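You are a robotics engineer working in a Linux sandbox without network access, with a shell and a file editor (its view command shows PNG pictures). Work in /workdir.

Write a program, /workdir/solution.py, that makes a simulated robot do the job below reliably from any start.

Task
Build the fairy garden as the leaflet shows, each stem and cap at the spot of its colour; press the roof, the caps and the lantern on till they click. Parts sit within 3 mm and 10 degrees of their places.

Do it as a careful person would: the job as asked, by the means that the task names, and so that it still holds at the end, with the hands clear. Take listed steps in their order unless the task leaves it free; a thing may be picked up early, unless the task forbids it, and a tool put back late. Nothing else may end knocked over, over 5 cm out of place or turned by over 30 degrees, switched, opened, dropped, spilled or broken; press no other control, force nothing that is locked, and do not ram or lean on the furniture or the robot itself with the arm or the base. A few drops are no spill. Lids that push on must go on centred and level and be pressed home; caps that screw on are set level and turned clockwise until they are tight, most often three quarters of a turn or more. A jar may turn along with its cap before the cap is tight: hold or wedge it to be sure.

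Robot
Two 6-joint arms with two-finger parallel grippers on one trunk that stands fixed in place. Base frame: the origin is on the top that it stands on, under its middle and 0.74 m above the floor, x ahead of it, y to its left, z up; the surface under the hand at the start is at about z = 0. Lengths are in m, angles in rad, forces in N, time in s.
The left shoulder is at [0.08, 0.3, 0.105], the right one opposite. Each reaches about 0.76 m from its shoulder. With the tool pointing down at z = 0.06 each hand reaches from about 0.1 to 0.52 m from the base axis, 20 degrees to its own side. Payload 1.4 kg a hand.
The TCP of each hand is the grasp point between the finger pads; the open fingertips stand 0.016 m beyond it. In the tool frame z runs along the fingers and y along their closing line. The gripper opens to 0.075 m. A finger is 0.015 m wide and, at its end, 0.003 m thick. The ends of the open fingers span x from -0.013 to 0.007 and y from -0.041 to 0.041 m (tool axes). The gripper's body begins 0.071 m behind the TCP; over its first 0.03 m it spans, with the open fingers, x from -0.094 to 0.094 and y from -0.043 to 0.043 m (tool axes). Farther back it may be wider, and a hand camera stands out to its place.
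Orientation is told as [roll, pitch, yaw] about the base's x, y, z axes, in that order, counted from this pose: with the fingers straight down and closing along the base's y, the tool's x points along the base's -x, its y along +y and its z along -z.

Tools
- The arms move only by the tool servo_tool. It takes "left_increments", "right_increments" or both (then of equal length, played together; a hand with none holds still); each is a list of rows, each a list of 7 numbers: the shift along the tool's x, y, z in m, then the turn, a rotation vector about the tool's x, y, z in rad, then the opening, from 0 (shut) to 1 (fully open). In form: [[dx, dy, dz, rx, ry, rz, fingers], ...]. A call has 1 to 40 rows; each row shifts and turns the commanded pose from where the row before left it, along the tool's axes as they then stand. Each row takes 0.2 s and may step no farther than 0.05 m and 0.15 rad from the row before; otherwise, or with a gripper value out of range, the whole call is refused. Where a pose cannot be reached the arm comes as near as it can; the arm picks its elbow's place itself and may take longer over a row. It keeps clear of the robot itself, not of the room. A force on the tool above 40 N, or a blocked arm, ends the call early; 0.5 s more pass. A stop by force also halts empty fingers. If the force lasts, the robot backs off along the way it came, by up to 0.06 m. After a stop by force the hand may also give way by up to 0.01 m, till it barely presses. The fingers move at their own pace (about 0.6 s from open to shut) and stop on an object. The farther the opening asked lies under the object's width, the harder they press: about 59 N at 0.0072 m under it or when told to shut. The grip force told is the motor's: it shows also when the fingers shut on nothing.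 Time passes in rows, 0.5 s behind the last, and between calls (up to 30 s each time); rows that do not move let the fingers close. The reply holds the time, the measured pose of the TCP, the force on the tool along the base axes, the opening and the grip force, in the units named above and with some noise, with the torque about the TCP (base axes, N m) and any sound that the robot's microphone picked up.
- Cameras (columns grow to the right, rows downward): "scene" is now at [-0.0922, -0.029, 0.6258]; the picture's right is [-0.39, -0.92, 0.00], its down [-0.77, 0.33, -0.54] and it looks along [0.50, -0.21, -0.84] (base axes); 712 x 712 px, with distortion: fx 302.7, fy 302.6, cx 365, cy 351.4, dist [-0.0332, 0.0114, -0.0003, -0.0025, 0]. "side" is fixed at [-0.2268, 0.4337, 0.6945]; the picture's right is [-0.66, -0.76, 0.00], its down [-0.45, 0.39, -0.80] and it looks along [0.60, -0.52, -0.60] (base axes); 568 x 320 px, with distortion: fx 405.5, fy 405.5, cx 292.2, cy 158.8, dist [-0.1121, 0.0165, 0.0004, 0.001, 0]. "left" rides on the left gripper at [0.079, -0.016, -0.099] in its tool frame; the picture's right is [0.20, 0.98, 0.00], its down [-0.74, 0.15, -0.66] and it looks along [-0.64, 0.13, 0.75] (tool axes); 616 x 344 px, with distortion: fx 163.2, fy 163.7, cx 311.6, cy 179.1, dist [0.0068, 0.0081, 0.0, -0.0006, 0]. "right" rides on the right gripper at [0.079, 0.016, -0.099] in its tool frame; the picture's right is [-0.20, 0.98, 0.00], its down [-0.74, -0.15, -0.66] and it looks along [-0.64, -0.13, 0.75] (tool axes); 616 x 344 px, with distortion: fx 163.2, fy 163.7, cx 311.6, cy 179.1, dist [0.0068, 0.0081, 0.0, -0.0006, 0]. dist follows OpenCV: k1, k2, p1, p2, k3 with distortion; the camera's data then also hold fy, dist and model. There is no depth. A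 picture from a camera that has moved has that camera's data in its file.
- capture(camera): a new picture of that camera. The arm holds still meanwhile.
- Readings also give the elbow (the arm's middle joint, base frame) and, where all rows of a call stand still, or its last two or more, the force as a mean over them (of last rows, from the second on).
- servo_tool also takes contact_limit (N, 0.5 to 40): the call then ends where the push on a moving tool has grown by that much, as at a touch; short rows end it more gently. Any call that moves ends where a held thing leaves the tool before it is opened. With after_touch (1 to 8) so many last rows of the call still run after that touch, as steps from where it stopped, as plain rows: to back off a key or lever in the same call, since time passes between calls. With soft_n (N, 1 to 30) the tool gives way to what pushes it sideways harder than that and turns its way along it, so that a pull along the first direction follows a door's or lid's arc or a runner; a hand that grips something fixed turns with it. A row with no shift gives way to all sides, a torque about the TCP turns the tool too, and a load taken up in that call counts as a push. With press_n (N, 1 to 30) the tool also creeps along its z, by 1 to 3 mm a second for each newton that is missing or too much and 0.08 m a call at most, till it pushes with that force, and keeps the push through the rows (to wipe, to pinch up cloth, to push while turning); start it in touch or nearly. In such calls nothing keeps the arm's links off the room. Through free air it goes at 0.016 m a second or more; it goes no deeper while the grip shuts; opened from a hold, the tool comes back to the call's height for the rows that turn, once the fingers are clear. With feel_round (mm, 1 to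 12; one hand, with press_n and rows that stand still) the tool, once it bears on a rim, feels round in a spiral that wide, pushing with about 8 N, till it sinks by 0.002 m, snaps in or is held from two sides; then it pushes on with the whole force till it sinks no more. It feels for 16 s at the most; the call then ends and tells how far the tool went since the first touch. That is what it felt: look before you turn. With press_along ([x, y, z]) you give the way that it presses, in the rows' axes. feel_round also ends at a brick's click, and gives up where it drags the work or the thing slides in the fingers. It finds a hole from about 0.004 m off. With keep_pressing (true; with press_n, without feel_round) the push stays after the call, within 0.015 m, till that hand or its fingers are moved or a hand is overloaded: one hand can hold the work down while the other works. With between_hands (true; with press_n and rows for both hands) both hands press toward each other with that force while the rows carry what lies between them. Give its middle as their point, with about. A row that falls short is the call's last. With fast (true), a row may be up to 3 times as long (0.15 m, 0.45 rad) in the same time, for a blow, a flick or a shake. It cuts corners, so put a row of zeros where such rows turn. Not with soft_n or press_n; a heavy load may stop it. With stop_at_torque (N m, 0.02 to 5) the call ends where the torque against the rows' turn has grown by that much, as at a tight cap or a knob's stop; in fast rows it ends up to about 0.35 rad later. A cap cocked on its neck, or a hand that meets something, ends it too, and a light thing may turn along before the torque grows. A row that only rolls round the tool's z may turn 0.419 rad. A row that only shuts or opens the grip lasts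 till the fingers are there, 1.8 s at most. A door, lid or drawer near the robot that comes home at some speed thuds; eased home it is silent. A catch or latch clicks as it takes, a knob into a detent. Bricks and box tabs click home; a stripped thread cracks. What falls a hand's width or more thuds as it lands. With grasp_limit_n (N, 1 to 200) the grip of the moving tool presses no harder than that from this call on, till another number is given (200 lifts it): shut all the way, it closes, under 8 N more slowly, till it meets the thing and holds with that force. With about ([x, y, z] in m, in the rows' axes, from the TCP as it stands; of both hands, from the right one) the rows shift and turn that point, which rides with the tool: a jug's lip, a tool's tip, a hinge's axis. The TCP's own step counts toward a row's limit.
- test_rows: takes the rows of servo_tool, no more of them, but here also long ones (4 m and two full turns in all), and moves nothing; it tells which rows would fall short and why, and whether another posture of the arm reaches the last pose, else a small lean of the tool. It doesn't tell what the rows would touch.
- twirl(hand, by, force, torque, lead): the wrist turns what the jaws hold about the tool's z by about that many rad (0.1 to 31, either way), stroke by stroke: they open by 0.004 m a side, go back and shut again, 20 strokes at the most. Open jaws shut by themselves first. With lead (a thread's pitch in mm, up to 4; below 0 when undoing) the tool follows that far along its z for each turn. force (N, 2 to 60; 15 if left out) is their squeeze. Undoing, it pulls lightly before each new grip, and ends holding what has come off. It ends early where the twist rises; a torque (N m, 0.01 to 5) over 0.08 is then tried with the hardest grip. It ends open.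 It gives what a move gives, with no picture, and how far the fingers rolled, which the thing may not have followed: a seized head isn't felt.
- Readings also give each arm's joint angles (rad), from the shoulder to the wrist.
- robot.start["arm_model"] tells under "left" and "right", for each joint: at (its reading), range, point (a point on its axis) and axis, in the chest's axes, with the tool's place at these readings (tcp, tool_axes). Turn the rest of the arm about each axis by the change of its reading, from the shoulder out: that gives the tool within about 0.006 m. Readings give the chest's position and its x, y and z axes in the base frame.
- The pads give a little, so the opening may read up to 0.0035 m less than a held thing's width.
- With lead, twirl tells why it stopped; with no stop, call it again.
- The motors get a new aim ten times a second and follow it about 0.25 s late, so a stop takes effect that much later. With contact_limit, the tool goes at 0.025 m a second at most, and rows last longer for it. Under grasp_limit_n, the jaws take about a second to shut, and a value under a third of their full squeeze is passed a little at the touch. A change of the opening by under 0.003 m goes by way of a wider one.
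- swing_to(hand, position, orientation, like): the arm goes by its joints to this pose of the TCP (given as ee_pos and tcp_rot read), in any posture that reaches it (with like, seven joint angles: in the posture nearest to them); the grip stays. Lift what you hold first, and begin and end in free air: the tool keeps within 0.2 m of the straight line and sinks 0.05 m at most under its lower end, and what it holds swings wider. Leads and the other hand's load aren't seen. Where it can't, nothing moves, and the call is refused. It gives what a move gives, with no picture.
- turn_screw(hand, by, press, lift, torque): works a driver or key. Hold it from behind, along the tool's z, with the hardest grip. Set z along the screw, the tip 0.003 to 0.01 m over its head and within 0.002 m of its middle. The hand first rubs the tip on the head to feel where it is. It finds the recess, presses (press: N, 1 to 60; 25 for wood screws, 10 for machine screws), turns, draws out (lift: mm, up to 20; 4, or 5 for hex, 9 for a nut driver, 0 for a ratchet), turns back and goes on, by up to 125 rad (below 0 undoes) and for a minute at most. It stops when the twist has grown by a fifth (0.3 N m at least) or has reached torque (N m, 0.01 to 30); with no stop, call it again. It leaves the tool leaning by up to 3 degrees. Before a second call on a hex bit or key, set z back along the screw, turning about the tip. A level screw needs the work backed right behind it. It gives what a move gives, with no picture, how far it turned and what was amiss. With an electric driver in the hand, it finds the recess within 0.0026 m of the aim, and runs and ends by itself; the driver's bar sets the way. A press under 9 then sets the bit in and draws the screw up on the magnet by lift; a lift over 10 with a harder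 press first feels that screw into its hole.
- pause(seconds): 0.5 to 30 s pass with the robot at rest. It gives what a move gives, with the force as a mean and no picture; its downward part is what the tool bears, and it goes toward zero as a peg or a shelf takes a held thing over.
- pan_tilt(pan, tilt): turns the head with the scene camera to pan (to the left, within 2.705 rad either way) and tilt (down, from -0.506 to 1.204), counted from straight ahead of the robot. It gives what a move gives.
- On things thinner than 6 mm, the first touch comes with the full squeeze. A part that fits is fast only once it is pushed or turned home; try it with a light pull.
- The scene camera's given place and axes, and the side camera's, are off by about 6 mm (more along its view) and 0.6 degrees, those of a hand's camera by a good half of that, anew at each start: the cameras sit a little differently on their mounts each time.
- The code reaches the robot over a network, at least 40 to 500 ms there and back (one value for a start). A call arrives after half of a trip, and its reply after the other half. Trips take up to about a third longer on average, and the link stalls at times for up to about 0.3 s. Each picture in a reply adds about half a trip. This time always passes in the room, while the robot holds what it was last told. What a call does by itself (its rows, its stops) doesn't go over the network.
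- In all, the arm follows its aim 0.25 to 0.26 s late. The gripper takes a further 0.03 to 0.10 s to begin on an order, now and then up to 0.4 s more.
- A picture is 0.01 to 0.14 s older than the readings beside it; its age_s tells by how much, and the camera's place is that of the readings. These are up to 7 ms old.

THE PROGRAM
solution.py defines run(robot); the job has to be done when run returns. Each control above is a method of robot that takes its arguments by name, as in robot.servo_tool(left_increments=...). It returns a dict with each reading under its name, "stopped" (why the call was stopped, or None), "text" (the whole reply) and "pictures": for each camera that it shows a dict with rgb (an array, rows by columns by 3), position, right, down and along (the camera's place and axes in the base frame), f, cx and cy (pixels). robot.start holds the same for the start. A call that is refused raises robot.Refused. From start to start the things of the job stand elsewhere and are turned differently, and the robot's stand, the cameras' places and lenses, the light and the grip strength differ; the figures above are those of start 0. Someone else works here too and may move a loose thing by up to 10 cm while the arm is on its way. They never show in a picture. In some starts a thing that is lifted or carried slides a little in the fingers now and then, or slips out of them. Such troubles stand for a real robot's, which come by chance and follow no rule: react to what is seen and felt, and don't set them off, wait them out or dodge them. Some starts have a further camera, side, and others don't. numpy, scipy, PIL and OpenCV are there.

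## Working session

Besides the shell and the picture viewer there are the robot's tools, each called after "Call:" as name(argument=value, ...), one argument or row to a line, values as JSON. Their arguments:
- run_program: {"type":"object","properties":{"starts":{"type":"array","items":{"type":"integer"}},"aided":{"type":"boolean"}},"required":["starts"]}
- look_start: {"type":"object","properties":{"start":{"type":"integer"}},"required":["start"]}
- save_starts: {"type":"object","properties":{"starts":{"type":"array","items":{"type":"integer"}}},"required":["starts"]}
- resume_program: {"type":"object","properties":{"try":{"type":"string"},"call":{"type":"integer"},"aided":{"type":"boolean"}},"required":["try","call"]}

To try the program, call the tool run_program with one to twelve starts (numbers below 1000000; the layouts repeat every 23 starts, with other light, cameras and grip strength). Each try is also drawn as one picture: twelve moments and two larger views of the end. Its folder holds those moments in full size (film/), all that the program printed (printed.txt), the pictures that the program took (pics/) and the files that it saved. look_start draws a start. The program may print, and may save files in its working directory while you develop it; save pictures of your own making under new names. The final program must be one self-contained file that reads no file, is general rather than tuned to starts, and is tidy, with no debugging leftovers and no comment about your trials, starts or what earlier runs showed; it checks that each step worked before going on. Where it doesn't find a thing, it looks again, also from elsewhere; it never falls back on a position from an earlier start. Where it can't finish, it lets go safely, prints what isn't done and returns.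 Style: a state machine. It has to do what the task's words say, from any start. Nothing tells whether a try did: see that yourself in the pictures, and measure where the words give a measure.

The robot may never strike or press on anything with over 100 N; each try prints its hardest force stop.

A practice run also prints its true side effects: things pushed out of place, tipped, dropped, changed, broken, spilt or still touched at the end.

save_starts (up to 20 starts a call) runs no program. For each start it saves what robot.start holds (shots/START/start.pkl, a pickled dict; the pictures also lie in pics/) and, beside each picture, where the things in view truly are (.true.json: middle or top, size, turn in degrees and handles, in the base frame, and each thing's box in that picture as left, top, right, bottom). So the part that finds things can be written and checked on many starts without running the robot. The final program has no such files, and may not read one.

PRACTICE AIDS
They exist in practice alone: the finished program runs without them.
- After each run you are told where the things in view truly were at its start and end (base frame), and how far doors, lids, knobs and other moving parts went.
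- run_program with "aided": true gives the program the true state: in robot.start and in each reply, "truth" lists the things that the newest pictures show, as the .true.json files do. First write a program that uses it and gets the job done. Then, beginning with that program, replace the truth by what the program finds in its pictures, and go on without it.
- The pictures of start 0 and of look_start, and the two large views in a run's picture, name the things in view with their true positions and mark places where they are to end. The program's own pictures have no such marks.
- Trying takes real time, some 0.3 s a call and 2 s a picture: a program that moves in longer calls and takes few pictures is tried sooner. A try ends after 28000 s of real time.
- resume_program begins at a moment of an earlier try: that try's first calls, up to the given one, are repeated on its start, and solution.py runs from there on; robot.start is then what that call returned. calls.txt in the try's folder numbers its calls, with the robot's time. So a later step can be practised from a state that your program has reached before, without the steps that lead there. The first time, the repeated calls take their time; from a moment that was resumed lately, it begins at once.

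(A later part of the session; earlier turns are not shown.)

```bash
        part.pose = self.goal(table.board) if self.spot is None else levelled(arm.tool() @ self.held)
        self.held = None
        arm.set_grip(self.grip.place.opening)
        self.go_up(self.grip.place)
        return self.verify if self.spot is None else self.choose

    def verify(self):
        part, table = self.part, self.table
        view, board = self.sight_board()
        table.unhide(view, part)
        T, quality = fit_shape([view], part.shape, self.goal(board), sigmas(3, 3, 0, 0.3, 0.3, 3 * bool(part.period)),
                               (2, 1, 1, 0, 0), floor=table.floor(part.pose))
        LOG("verify", name=part.name, quality=quality / part.usual_fit, T=T, old=self.goal(board), clicked=self.arm.clicked, pinch=self.grip.pinch)  #dev
        if quality < 0.4 * part.usual_fit or norm(between(self.goal(board), T)[:3]) > 0.005:
            part.lose()
            raise Trouble("it isn't in its place")
        part.seat = part.goal @ self.grip.roll
        return self.choose

    def recover(self):
        """After a trouble: lifts the hand out, and finds a free spot for what it still holds."""
        part, arm = self.part, self.arm
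        if self.held is not None and arm.opening < 0.001:
            part.pose, self.held = arm.tool() @ self.held, None
            part.lose()
        if self.held is None and arm.grip < arm.opening + 0.001 and self.grip:
            arm.set_grip(self.grip.pick.opening)
        lowest = apply(arm.tool(), FINGERTIPS if self.held is None else apply(self.held, part.cloud))[:, 2].min()
        arm.follow(arm.line(shift(z=max(HEADROOM - lowest, 0.015)) @ arm.tool(), 0.008))
        if self.held is None:
            return self.choose
        solids = self.solids(arm, [part])
        for place in self.table.free_spots(part):
            spots = np.array([flat(*place, yaw) for yaw in np.radians(ALL_ROUND)])
            reach = Reach(arm, spots @ self.grip.roll @ inverse(self.held), self.grip.width, self.grip.pick.lift, HEADROOM, solids)
            if np.isfinite(reach.score.max()):
                self.spot, self.grip.place = spots[reach.score.argmax()], reach.berth(reach.score.argmax())
                return self.carry
        raise Trouble("no room to set it down")

    def finish(self):
        self.arm.grip = FULL_OPENING
        self.tuck(self.arm)
        return self.report

    def report(self):
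        for part in self.table.parts:
            if part.seat is None:
                print("not done:", part.name)


def run(robot):
    job = Job(robot)
    state, troubles = job.find_room, 0
    while state:
        LOG("state", state=state.__name__, name=job.part and job.part.name)  #dev
        try:
            state = state()
        except Trouble as trouble:
            print(job.part and job.part.name, state.__name__, str(trouble)[:70])
            LOG("trouble", text=str(trouble))  #dev
            troubles += 1
            if job.part:
                job.part.failures.append(job.grip)
            state = job.recover if troubles < 7 and job.surveyed else job.report
E
cat > dev/rec.py <<'E'
# dev tail: records every call (without pixels) so that a try can be replayed offline
import pickle as _pk,time as _tm,traceback as _tb
_run=run;_CAP=2000
class Recorder:
    def __init__(s,robot):
        s.r=robot;s.start=robot.start;s.Refused=robot.Refused;s.f=open('rec.pkl','wb');s.n=0;s.put('start',{},robot.start)
    def put(s,name,kw,r):
        r=dict(r);r['pictures']={k:{a:b for a,b in p.items() if a!='rgb'} for k,p in (r.get('pictures') or {}).items()}
        _pk.dump((s.n,name,kw,r),s.f);s.f.flush();s.n+=1
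        if r.get('clock',0)>_CAP: raise TimeoutError()
    def __getattr__(s,name):
        def f(**kw):
            try: r=getattr(s.r,name)(**kw)
            except s.Refused as e: s.put(name,kw,dict(refused=str(e),text=str(e),stopped=None));raise
            s.put(name,kw,r);return r
        return f
def LOG(tag,**k): _pk.dump(dict(k,tag=tag,call=_R.n-1),_L);_L.flush()
def run(robot):
    globals()['_L']=open('log.pkl','wb')
    t=_tm.process_time();R=Recorder(robot);globals()['_R']=R
    try: _run(R)
    except TimeoutError: print('cap')
    except Exception: print(_tb.format_exc()[-500:])
    print('cpu %.0f calls %d'%(_tm.process_time()-t,R.n))
E
cat dev/t14.py; ./build.sh rec.py
```

```text
# smoke test: replay the survey, then go on with a fake robot
from ld import *
import traceback,sys
views,scene,B,fx,tr,ch=load(92)
R=Fake(0);J=Job(R);Tb=J.table;Tb.board=B;Tb.find_fixtures(scene);Tb.find_parts(views+[scene]);J.surveyed=True;J.arm.calibrated=True
Tb.review=lambda *a:None;Tb.match_turn=lambda p,v,T:T
sg=Arm.set_grip
def f(s,o): sg(s,o);s.opening=J.grip.width
Arm.set_grip=f
st=J.choose;t=time.time()
while st:
    if st==J.grasp: print(J.part.name,round(J.grip.score,1),J.grip.key.round(2),round(R.t),round(time.time()-t,1))
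    try: st=st()
    except Trouble as e: print(e,J.part.name);why(J,J.part,J.part.pose);why(J,J.part,B@J.part.goal);break
```

```bash
cd /workdir && cat build.sh && wc -l src/*.py && ls dev runs | head -100
```

```text
#!/bin/bash
# ./build.sh            -> final solution.py (lines ending in #dev are dropped);  ./build.sh tail.py -> with a development tail
cd /workdir; (cat src/*.py; echo; echo "def LOG(*a, **k): pass") > dev/sol.py
if [ $# = 0 ]; then cat src/*.py | grep -v '#dev$' > solution.py; else cp dev/sol.py solution.py; fi
for t in "$@"; do echo >> solution.py; cat dev/$t >> solution.py; done
    99 src/00_head.py
    48 src/10_board.py
   120 src/20_chain.py
   139 src/30_view.py
    11 src/32_paints.py
   154 src/34_shape.py
   109 src/36_kit.py
    78 src/38_parts.py
    35 src/40_findboard.py
    68 src/42_room.py
    93 src/44_search.py
   103 src/46_body.py
   206 src/50_arm.py
   106 src/55_grip.py
   193 src/60_table.py
   462 src/70_job.py
  2024 total
dev:
__pycache__
a.png
an11.py
an11b.py
ba.py
ba0.pkl
ba2.py
ba3.pkl
ba3.py
bgeo.py
cal0.pkl
cal3.pkl
fing.py
fing2.py
frame.pkl
ilc.py
kfit.py
kfit2.py
kfit3.py
kin.py
kit.json
kit0.py
ld.py
leaf.py
leaf2.py
lg.py
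lv.pkl
m0.png
m1.png
m2.png
m3.png
mk12.py
mkds.py
mont.py
mv.py
orb19.pkl
orb42.pkl
orb65.pkl
orbit.py
ov.py
plot.py
prep.py
probe.py
prof.py
rec.py
rp.py
sf2.py
shapefit.py
show.py
sol.py
t1.py
t10.py
t11.py
t12.py
t13.py
t14.py
t15.py
t16.py
t17.py
t18.py
t19.py
t2.py
t20.py
t21.py
t22.py
t23.py
t24.py
t25.py
t26.py
t27.py
t28.py
t29.py
t3.py
t30.py
t31.py
t4.py
t5.py
t6.py
t7.py
t8.py
t9.py
t_cal.py
t_fit.py
t_hand.py
t_psf.py
t_reg.py
t_reg2.py
tab.py
tab.txt
u.py
v1.py

runs:
002_start1
004_start1
005_start0
006_start0
007_start0
007_start3
```

```bash
cd /workdir && cat src/00_head.py src/10_board.py src/20_chain.py src/30_view.py
```

```text
"""Builds the fairy garden with two soft arms, guided by the hand cameras.

Poses are 4 x 4 matrices in metres. The kit's tables are in millimetres.
"""
import cv2
import numpy as np
from scipy import ndimage
from scipy.optimize import least_squares
from scipy.sparse.csgraph import dijkstra
from scipy.spatial.transform import Rotation

MM = 0.001
UP = np.array([0.0, 0.0, 1.0])
TOOL_DOWN = np.diag([-1.0, 1.0, -1.0])


# ---------------------------------------------------------------- geometry

def rot(vector):
    return cv2.Rodrigues(np.asarray(vector, float))[0]


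def rotvec(matrix):
    return Rotation.from_matrix(matrix).as_rotvec()


def pose(rotation=None, place=(0.0, 0.0, 0.0)):
    T = np.eye(4)
    if rotation is not None:
        T[:3, :3] = rotation
    T[:3, 3] = place
    return T


def shift(x=0.0, y=0.0, z=0.0):
    return pose(None, (x, y, z))


def flat(x, y, yaw, z=0.0):
    return pose(rot(UP * yaw), (x, y, z))


def step(six):
    """The pose made of a shift and a rotation vector."""
    return pose(rot(six[3:]), six[:3])


def inverse(T):
    return np.linalg.inv(T)


def between(A, B):
    """Shift and rotation vector that lead from A to B, in A's axes."""
    D = inverse(A) @ B
    return np.r_[D[:3, 3], rotvec(D[:3, :3])]


def apply(T, points):
    return np.asarray(points) @ T[:3, :3].T + T[:3, 3]


def carry(poses, points):
    """The same points as each of many poses puts them."""
    return points @ np.swapaxes(poses[..., :3, :3], -1, -2) + poses[..., None, :3, 3]


def yaw_of(T):
    return np.arctan2(T[1, 0] - T[0, 1], T[0, 0] + T[1, 1])


def tilt_of(T):
    return np.arccos(np.clip(T[2, 2], -1, 1))


def levelled(T, z=0.0):
    return flat(T[0, 3], T[1, 3], yaw_of(T), z)


def wrap(angle, period=2 * np.pi):
    return (angle + period / 2) % period - period / 2


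def norm(vectors):
    return np.linalg.norm(vectors, axis=-1)


def unit(vectors):
    return vectors / (norm(vectors)[..., None] + 1e-12)


def circle(count, start=0.0):
    angles = start + np.arange(count) * 2 * np.pi / count
    return np.c_[np.cos(angles), np.sin(angles)]


def tool_pose(place, roll=0.0, pitch=0.0, yaw=0.0):
    return pose(rot(UP * yaw) @ rot([0, pitch, 0]) @ rot([roll, 0, 0]) @ TOOL_DOWN, place)


# ---------------------------------------------------------------- the garden base

LAWN = 20.0
BOARD_HALF = np.array([140.0, 90.0])
SPOTS = {"black": (-118, -30), "purple": (52, 56), "yellow": (112, 52), "blue": (108, -6), "brown": (114, -60)}
STONES = [(-75, -20), (-64, -34), (-46, -36), (-29, -33), (52, -34), (67, -28), (79, -15)]
COTTAGE = (-75, 36)
DOOR_SLOT = (-75, 1.5)
FENCE_SLOTS = [(-102, -74), (-46, -74), (62, -74)]
BRIDGE_SLOTS = [(-11, -32), (35, -32)]
GREEN = np.array([-0.5, 1.0, -0.5])


def board_outlines():
    """Anticlockwise outlines on the lawn, each with the colour mix that rises outwards."""
    def box(centre, half):
        return centre + np.array([(-1, -1), (1, -1), (1, 1), (-1, 1)]) * half

    y = np.linspace(-BOARD_HALF[1], BOARD_HALF[1], 40)
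    x = 12.1 + 7 * np.cos((y - 9.8) / 26.56)
    outlines = [(box(0, BOARD_HALF - 0.4), -GREEN), (np.r_[np.c_[x + 13.6, y], np.c_[x - 13.6, y][::-1]], GREEN)]
    outlines += [(centre + 13.55 * circle(24), np.array([-0.7, 0.7, 0]) if colour == "yellow" else GREEN)
                 for colour, centre in SPOTS.items()]
    outlines += [(centre + circle(14) * [7.95, 6.4], GREEN) for centre in STONES]
    outlines += [(box(DOOR_SLOT, (12.6, 3.1)), GREEN)]
    outlines += [(box(centre, (22.6, 3.1)), GREEN) for centre in FENCE_SLOTS]
    outlines += [(box(centre, (5.6, 10.6)), GREEN) for centre in BRIDGE_SLOTS]
    return outlines


def board_edges():
    points, directions, mixes, groups = [], [], [], []
    for number, (outline, mix) in enumerate(board_outlines()):
        for side, (a, b) in enumerate(zip(outline, np.roll(outline, -1, axis=0))):
            count = max(1, int(norm(b - a) / 4))
            for share in (np.arange(count) + 0.5) / count:
                point = a + share * (b - a)
                if abs(point[1]) < 89 or not -12 < point[0] < 23:
                    points.append([*point, LAWN])
                    directions.append([*unit(b - a), 0])
                    mixes.append(mix)
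                    groups.append(number + 3 if number else side)
    return np.array(points) * MM, np.array(directions), np.array(mixes), np.array(groups)


BOARD_EDGES = board_edges()


# ---------------------------------------------------------------- arm kinematics

class Chain:
    """The links of one arm as the motors read them, and how the real arm departs from that."""

    ZERO = np.array([0, 0, np.pi / 2, 0, np.pi / 2, 0])
    # Expected size of each error: foot shift and tilt, joint zeros, sag, play, camera mount.
    SPREAD = np.r_[0.02, 0.02, 0.005, [0.02] * 2, 0.01, 0.015, 0.015, [0.03] * 3,
                   0.002, 0.002, 0.008, 0.008, [0.001] * 6, [0.005] * 3, [0.01] * 3]
    USUAL = np.r_[np.zeros(15), [0.0013] * 6, np.zeros(6)]

    def __init__(self, side, ranges):
        self.sign = sign = 1 if side == "right" else -1
        y = -0.3 * sign
        self.points = np.array([[0.06, y, 0.064], [0.08, y, 0.105], [0.08, y, 0.369],
                                [0.325, y, 0.429], [0.399, y, 0.429], [0.399, y, 0.429]])
        self.axes = np.array([[0, 0, sign], [0, 1, 0], [0, 1, 0], [0, 1, 0],
                              [0, 0, -sign], [sign, 0, 0]], float)
        self.tool = pose(np.array([[0, 0, 1], [0, 1, 0], [-1, 0, 0]]), [0.5652, y, 0.385])
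        self.foot = self.points[0] * [1, 1, 0]
        self.low, self.high = np.delete(np.array(ranges), 2, axis=0).T
        self.skews = [np.cross(np.eye(3), axis) for axis in self.axes]
        self.errors = self.USUAL.copy()
        self.mount, self.frame = np.eye(4), np.eye(4)

    def links(self, q):
        """How each link has moved from the zero posture; q may hold many postures."""
        q = np.asarray(q) - self.ZERO
        T, links = np.eye(4), []
        for i, (K, point) in enumerate(zip(self.skews, self.points)):
            angle = q[..., i, None, None]
            R = np.eye(3) + np.sin(angle) * K + (1 - np.cos(angle)) * (K @ K)
            joint = np.zeros(q.shape[:-1] + (4, 4))
            joint[..., :3, :3], joint[..., :3, 3], joint[..., 3, 3] = R, point - R @ point, 1
            T = T @ joint
            links.append(T)
        return links

    def forward(self, q):
        return self.links(q)[-1] @ self.tool

    def joints(self, q):
        """Place and axis of each joint, and the tool's pose."""
        links = self.links(q)
        places = np.stack([T[..., :3, :3] @ p + T[..., :3, 3] for T, p in zip(links, self.points)], -2)
        axes = np.stack([T[..., :3, :3] @ a for T, a in zip(links, self.axes)], -2)
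        return places, axes, links[-1] @ self.tool

    def jacobian(self, q, point=(0.0, 0.0, 0.0)):
        """Motion of a point of the tool, and the tool's turn, for each joint (base axes)."""
        places, axes, T = self.joints(q)
        return np.vstack([np.cross(axes, apply(T, point) - places).T, axes.T])

    def backward(self, T):
        """Joint angles for poses as read; NaN beyond the arm's length."""
        R = T[..., :3, :3]
        x, y, z = np.moveaxis(T[..., :3, 3] - R @ [0.044, 0, 0.1662] - self.foot, -1, 0)
        swing = np.arctan2(y, x)
        cos, sin = np.cos(swing)[..., None], np.sin(swing)[..., None]
        ahead, across = cos * R[..., 0, :] + sin * R[..., 1, :], cos * R[..., 1, :] - sin * R[..., 0, :]
        pitch, aside = np.arctan2(-R[..., 2, 2], ahead[..., 2]), np.arcsin(np.clip(across[..., 2], -1, 1))
        out, up = np.hypot(x, y) - 0.02 - 0.074 * np.cos(pitch), z - 0.105 + 0.074 * np.sin(pitch)
        upper, fore = 0.264, np.hypot(0.245, 0.06)
        cosine = (out ** 2 + up ** 2 - upper ** 2 - fore ** 2) / (2 * upper * fore)
        bend = np.arccos(np.where(abs(cosine) < 0.98, cosine, np.nan))
        shoulder = np.arctan2(out, up) - np.arctan2(fore * np.sin(bend), upper + fore * cosine)
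        elbow = bend + np.arctan2(0.06, 0.245)
        return np.stack([self.sign * swing, shoulder, elbow, pitch - shoulder - elbow + np.pi / 2,
                         np.pi / 2 - self.sign * aside, self.sign * np.arctan2(across[..., 0], across[..., 1])], -1)

    def margin(self, q):
        """Angle left to the nearest joint stop."""
        return np.nan_to_num(np.minimum(q - self.low, self.high - q).min(-1), nan=-1.0)

    def burden(self, q):
        """About the torque that the arm's weight puts on each joint."""
        places, axes, T = self.joints(q)
        levers = (places[..., 4, :] + 0.3 * (T[..., :3, 3] - places[..., 4, :]))[..., None, :] - places
        return 15 * (axes[..., 1] * levers[..., 0] - axes[..., 0] * levers[..., 1])

    def real(self, q, lag=0.0, errors=None):
        """True pose of the arm's stand and true joint angles; lag (-1 to 1) tells which way each joint last moved."""
        e = self.errors if errors is None else errors
        stand = self.frame @ shift(*self.foot) @ step(np.r_[e[:5], 0]) @ shift(*-self.foot)
        return stand, q + e[5:11] + np.r_[0, e[11:15], 0] * self.burden(q) - e[15:21] * lag

    def camera(self, q, lag=0.0, errors=None):
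        """True pose of the hand camera."""
        stand, true = self.real(q, lag, errors)
        return stand @ self.forward(true) @ self.mount @ step((self.errors if errors is None else errors)[21:])

    def calibrate(self, sightings, board):
        """Fits the errors to sightings (q, lag, camera in the board's frame, spell).

        The board lies level, somewhere near `board`, and still within each spell.
        The frame is tied to the place that the readings give for a hand straight ahead of the shoulder.
        """
        q, lag, seen, spell = (np.array(column) for column in zip(*sightings))
        _, spell = np.unique(spell, return_inverse=True)
        back, home = inverse(seen), tool_pose([0.4, self.foot[1], 0.11])
        share = np.eye(spell.max() + 1)[spell]
        share = share @ (share / share.sum(0)).T

        def misfit(scaled):
            cameras = self.camera(q, lag, self.USUAL + scaled * self.SPREAD)
            boards = inverse(board) @ cameras @ back
            turn = rotvec(boards[:, :3, :3])
            mean_turn = share @ turn * UP
            slide = apply(inverse(board), cameras[:, :3, 3]) - Rotation.from_rotvec(mean_turn).apply(seen[:, :3, 3])
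            mean_slide = share @ slide * [1, 1, 0]
            gaps = np.c_[(slide - mean_slide) / 0.0005, (turn - mean_turn) / 0.0025]
            gaps /= np.sqrt(np.sqrt(1 + (gaps ** 2).mean(1, keepdims=True) / 2))
            stand, true = self.real(self.backward(home), 0.0, self.USUAL + scaled * self.SPREAD)
            return np.r_[gaps.ravel(), scaled, (stand @ self.forward(true) - self.frame @ home)[:3, 3] / 0.003]

        fit = least_squares(misfit, (self.errors - self.USUAL) / self.SPREAD, max_nfev=12)
        self.errors = self.USUAL + fit.x * self.SPREAD
        return np.sqrt((fit.fun[:6 * len(q)].reshape(-1, 6) ** 2).mean(1))


# ---------------------------------------------------------------- pictures

FAR = 9.0
DAYLIGHT = np.array([0.85, 0.0, 0.0, 0.15])
CONTRAST = np.array([[0.4, 0.4, 0.4], [1.0, -1.0, 0.0], [0.6, 0.6, -1.2]], np.float32).T


class View:
    """A picture, scaled so that the table is white, with its lens and pose."""

    grids = {}

    def __init__(self, picture, white=None):
        self.rgb = np.asarray(picture["rgb"], np.float32) / 255
        self.focal = np.array([picture["f"], picture.get("fy", picture["f"])])
        self.centre = np.array([picture["cx"], picture["cy"]])
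        self.dist = np.array(picture.get("dist", np.zeros(5)), float)
        axes = np.array([picture["right"], picture["down"], picture["along"]]).T
        self.told = pose(Rotation.from_matrix(axes).as_matrix(), picture["position"])
        self.pose = self.told
        self.size = np.array(self.rgb.shape[1::-1])
        self.bare = np.full(self.rgb.shape[:2], FAR, np.float32)
        self.hide([])
        lens = (*self.focal, *self.centre, *self.dist)
        if lens not in self.grids:
            self.grids[lens] = np.float32(self.rays(np.indices(self.size).T))
        self.grid = self.grids[lens]
        self.white = self.table_colour(white)
        self.rgb /= self.white

    def table_colour(self, fallback):
        x, y = np.mgrid[0.0:0.5:0.008, -0.5:0.3:0.008].reshape(2, -1)
        points = apply(inverse(self.pose), np.c_[x, y, 0 * x])
        pixels = self.pixels(points)
        pixels = pixels[self.inside(pixels) & (points[:, 2] > 0.03)].astype(int)
        colours = self.rgb[pixels[:, 1], pixels[:, 0]]
        colours = colours[(colours.min(1) > 0.76 * colours.max(1)) & (colours.min(1) > 0.32)]
        if len(colours) < 40:
            return np.percentile(self.rgb, 80, axis=(0, 1)).astype(np.float32) if fallback is None else fallback
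        level = colours.mean(1, keepdims=True)
        return (np.median(colours / level, axis=0) * np.percentile(level, 70)).astype(np.float32)

    def hide(self, clouds):
        """Notes what stands in the way besides the robot: the hull of each cloud of points."""
        self.depth = self.bare.copy()
        for points in sorted((apply(inverse(self.pose), cloud) for cloud in clouds), key=lambda p: -norm(p.mean(0))):
            if points[:, 2].min() > 0.01:
                hull = cv2.convexHull(np.int32(self.pixels(points) * 16))
                cv2.fillConvexPoly(self.depth, hull, float(points[:, 2].mean()), 8, 4)
        self.depth = np.minimum(self.depth, self.bare)
        self.free = np.float32(self.depth == FAR)

    def pixels(self, points):
        """Pixels of points given in the camera's frame."""
        depth = np.maximum(points[..., 2], 1e-3)
        x, y = points[..., 0] / depth, points[..., 1] / depth
        k1, k2, p1, p2, k3 = self.dist
        r2 = np.minimum(x * x + y * y, 6.0)
        x, y = np.clip(x, -8, 8), np.clip(y, -8, 8)
        radial = 1 + r2 * (k1 + r2 * (k2 + r2 * k3))
        return np.stack([x * radial + 2 * p1 * x * y + p2 * (r2 + 2 * x * x),
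                         y * radial + p1 * (r2 + 2 * y * y) + 2 * p2 * x * y], -1) * self.focal + self.centre

    def project(self, points):
        return self.pixels(apply(inverse(self.pose), points))

    def rays(self, pixels):
        """Directions, in the camera's frame and with unit depth, in which pixels look."""
        pixels = np.asarray(pixels, float)
        rays = np.concatenate([(pixels - self.centre) / self.focal, np.ones(pixels.shape[:-1] + (1,))], -1)
        for _ in range(12):
            rays[..., :2] += 0.7 * (pixels - self.pixels(rays)) / self.focal
        return rays

    def inside(self, pixels, border=0):
        return ((pixels >= border) & (pixels <= self.size - 1 - border)).all(-1)


def sample(image, pixels, border=cv2.BORDER_CONSTANT):
    pixels = np.asarray(pixels, np.float32)
    values = cv2.remap(image, pixels.reshape(len(pixels), -1, 2), None, cv2.INTER_LINEAR, borderMode=border)
    return values.reshape(pixels.shape[:-1] + image.shape[2:])


def blur(image, sigma):
    return cv2.GaussianBlur(image, (0, 0), sigma)


def motion(view, points, origin, axes):
    """Pixel motion of camera-frame points for a shift along, and a turn about, each of the axes."""
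    pixels = view.pixels(points)
    lens = np.stack([(view.pixels(points + d * 1e-5) - pixels) / 1e-5 for d in np.eye(3)], -1)
    turns = np.stack([np.cross(axis, points - origin) for axis in axes.T], -1)
    return np.concatenate([lens @ axes, lens @ turns], -1)


def fit_edges(view, T, edges, spread, reaches, free):
    """Moves a model (pose T in the camera's frame) onto the colour steps along its edges.

    edges: points, their directions, the colour mix that rises across each, and the outline that it
    belongs to (an outline may look a little swollen as a whole).
    Returns the pose, its covariance, and the numbers of matched and of visible points.
    """
    first = T
    swell = np.eye(edges[3].max() + 1)[edges[3]]
    prior = np.eye(6 + swell.shape[1]) / 0.25 ** 2
    prior[:6, :6] = np.linalg.inv(spread)
    result = T, spread, 0, 0
    for reach in reaches:
        points = apply(T, edges[0])
        pixels = view.pixels(points)
        along = view.pixels(points + edges[1] @ T[:3, :3].T * 1e-4) - pixels
        across = unit(along[:, ::-1] * [-1, 1])
        offsets = np.arange(-reach - 2.5, reach + 2.6, 0.5)
        lines = pixels[:, None] + across[:, None] * offsets[:, None]
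        shown = (points[:, 2] > 0.02) & (sample(free, lines).min(1) > 0.99)
        if shown.sum() < 12:
            return T, spread, 0, shown.sum()
        points, across = points[shown], across[shown]
        profile = np.einsum("nkc,nc->nk", sample(view.rgb, lines[shown]), edges[2][shown])
        slope = ndimage.gaussian_filter1d(profile, 1.6, axis=1, order=1, mode="nearest")[:, 3:-3]
        best = slope[:, 1:-1].argmax(1) + 1
        left, peak, right = (slope[np.arange(len(best)), best + k] for k in (-1, 0, 1))
        gap = offsets[3:][best] + 0.25 * (left - right) / np.minimum(left + right - 2 * peak, -1e-6)
        trust = (peak >= np.maximum(left, right)) * np.clip((peak - 0.005) / 0.01, 0, 1)
        gap = np.where(trust > 0, gap, 0)
        J = np.einsum("nc,nck->nk", across, motion(view, points, T[:3, 3], T[:3, :3]))
        J = np.c_[J, swell[shown]]
        drift, change = np.r_[between(first, T), swell[0] * 0], np.zeros(len(prior))
        for scale in np.geomspace(reach / 1.5, max(0.3, reach / 8), 8):
            weight = trust / (1 + ((gap - J @ change) / scale) ** 2) ** 2 / 0.5 ** 2
            information = J.T @ (J * weight[:, None]) + prior
            change = np.linalg.solve(information, J.T @ (weight * gap) - prior @ drift)
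        T = T @ step(change[:6])
        matched = (trust > 0.2) & (abs(gap - J @ change) < 0.7)
        result = T, np.linalg.inv(information)[:6, :6], matched.sum(), shown.sum()
    return result
```

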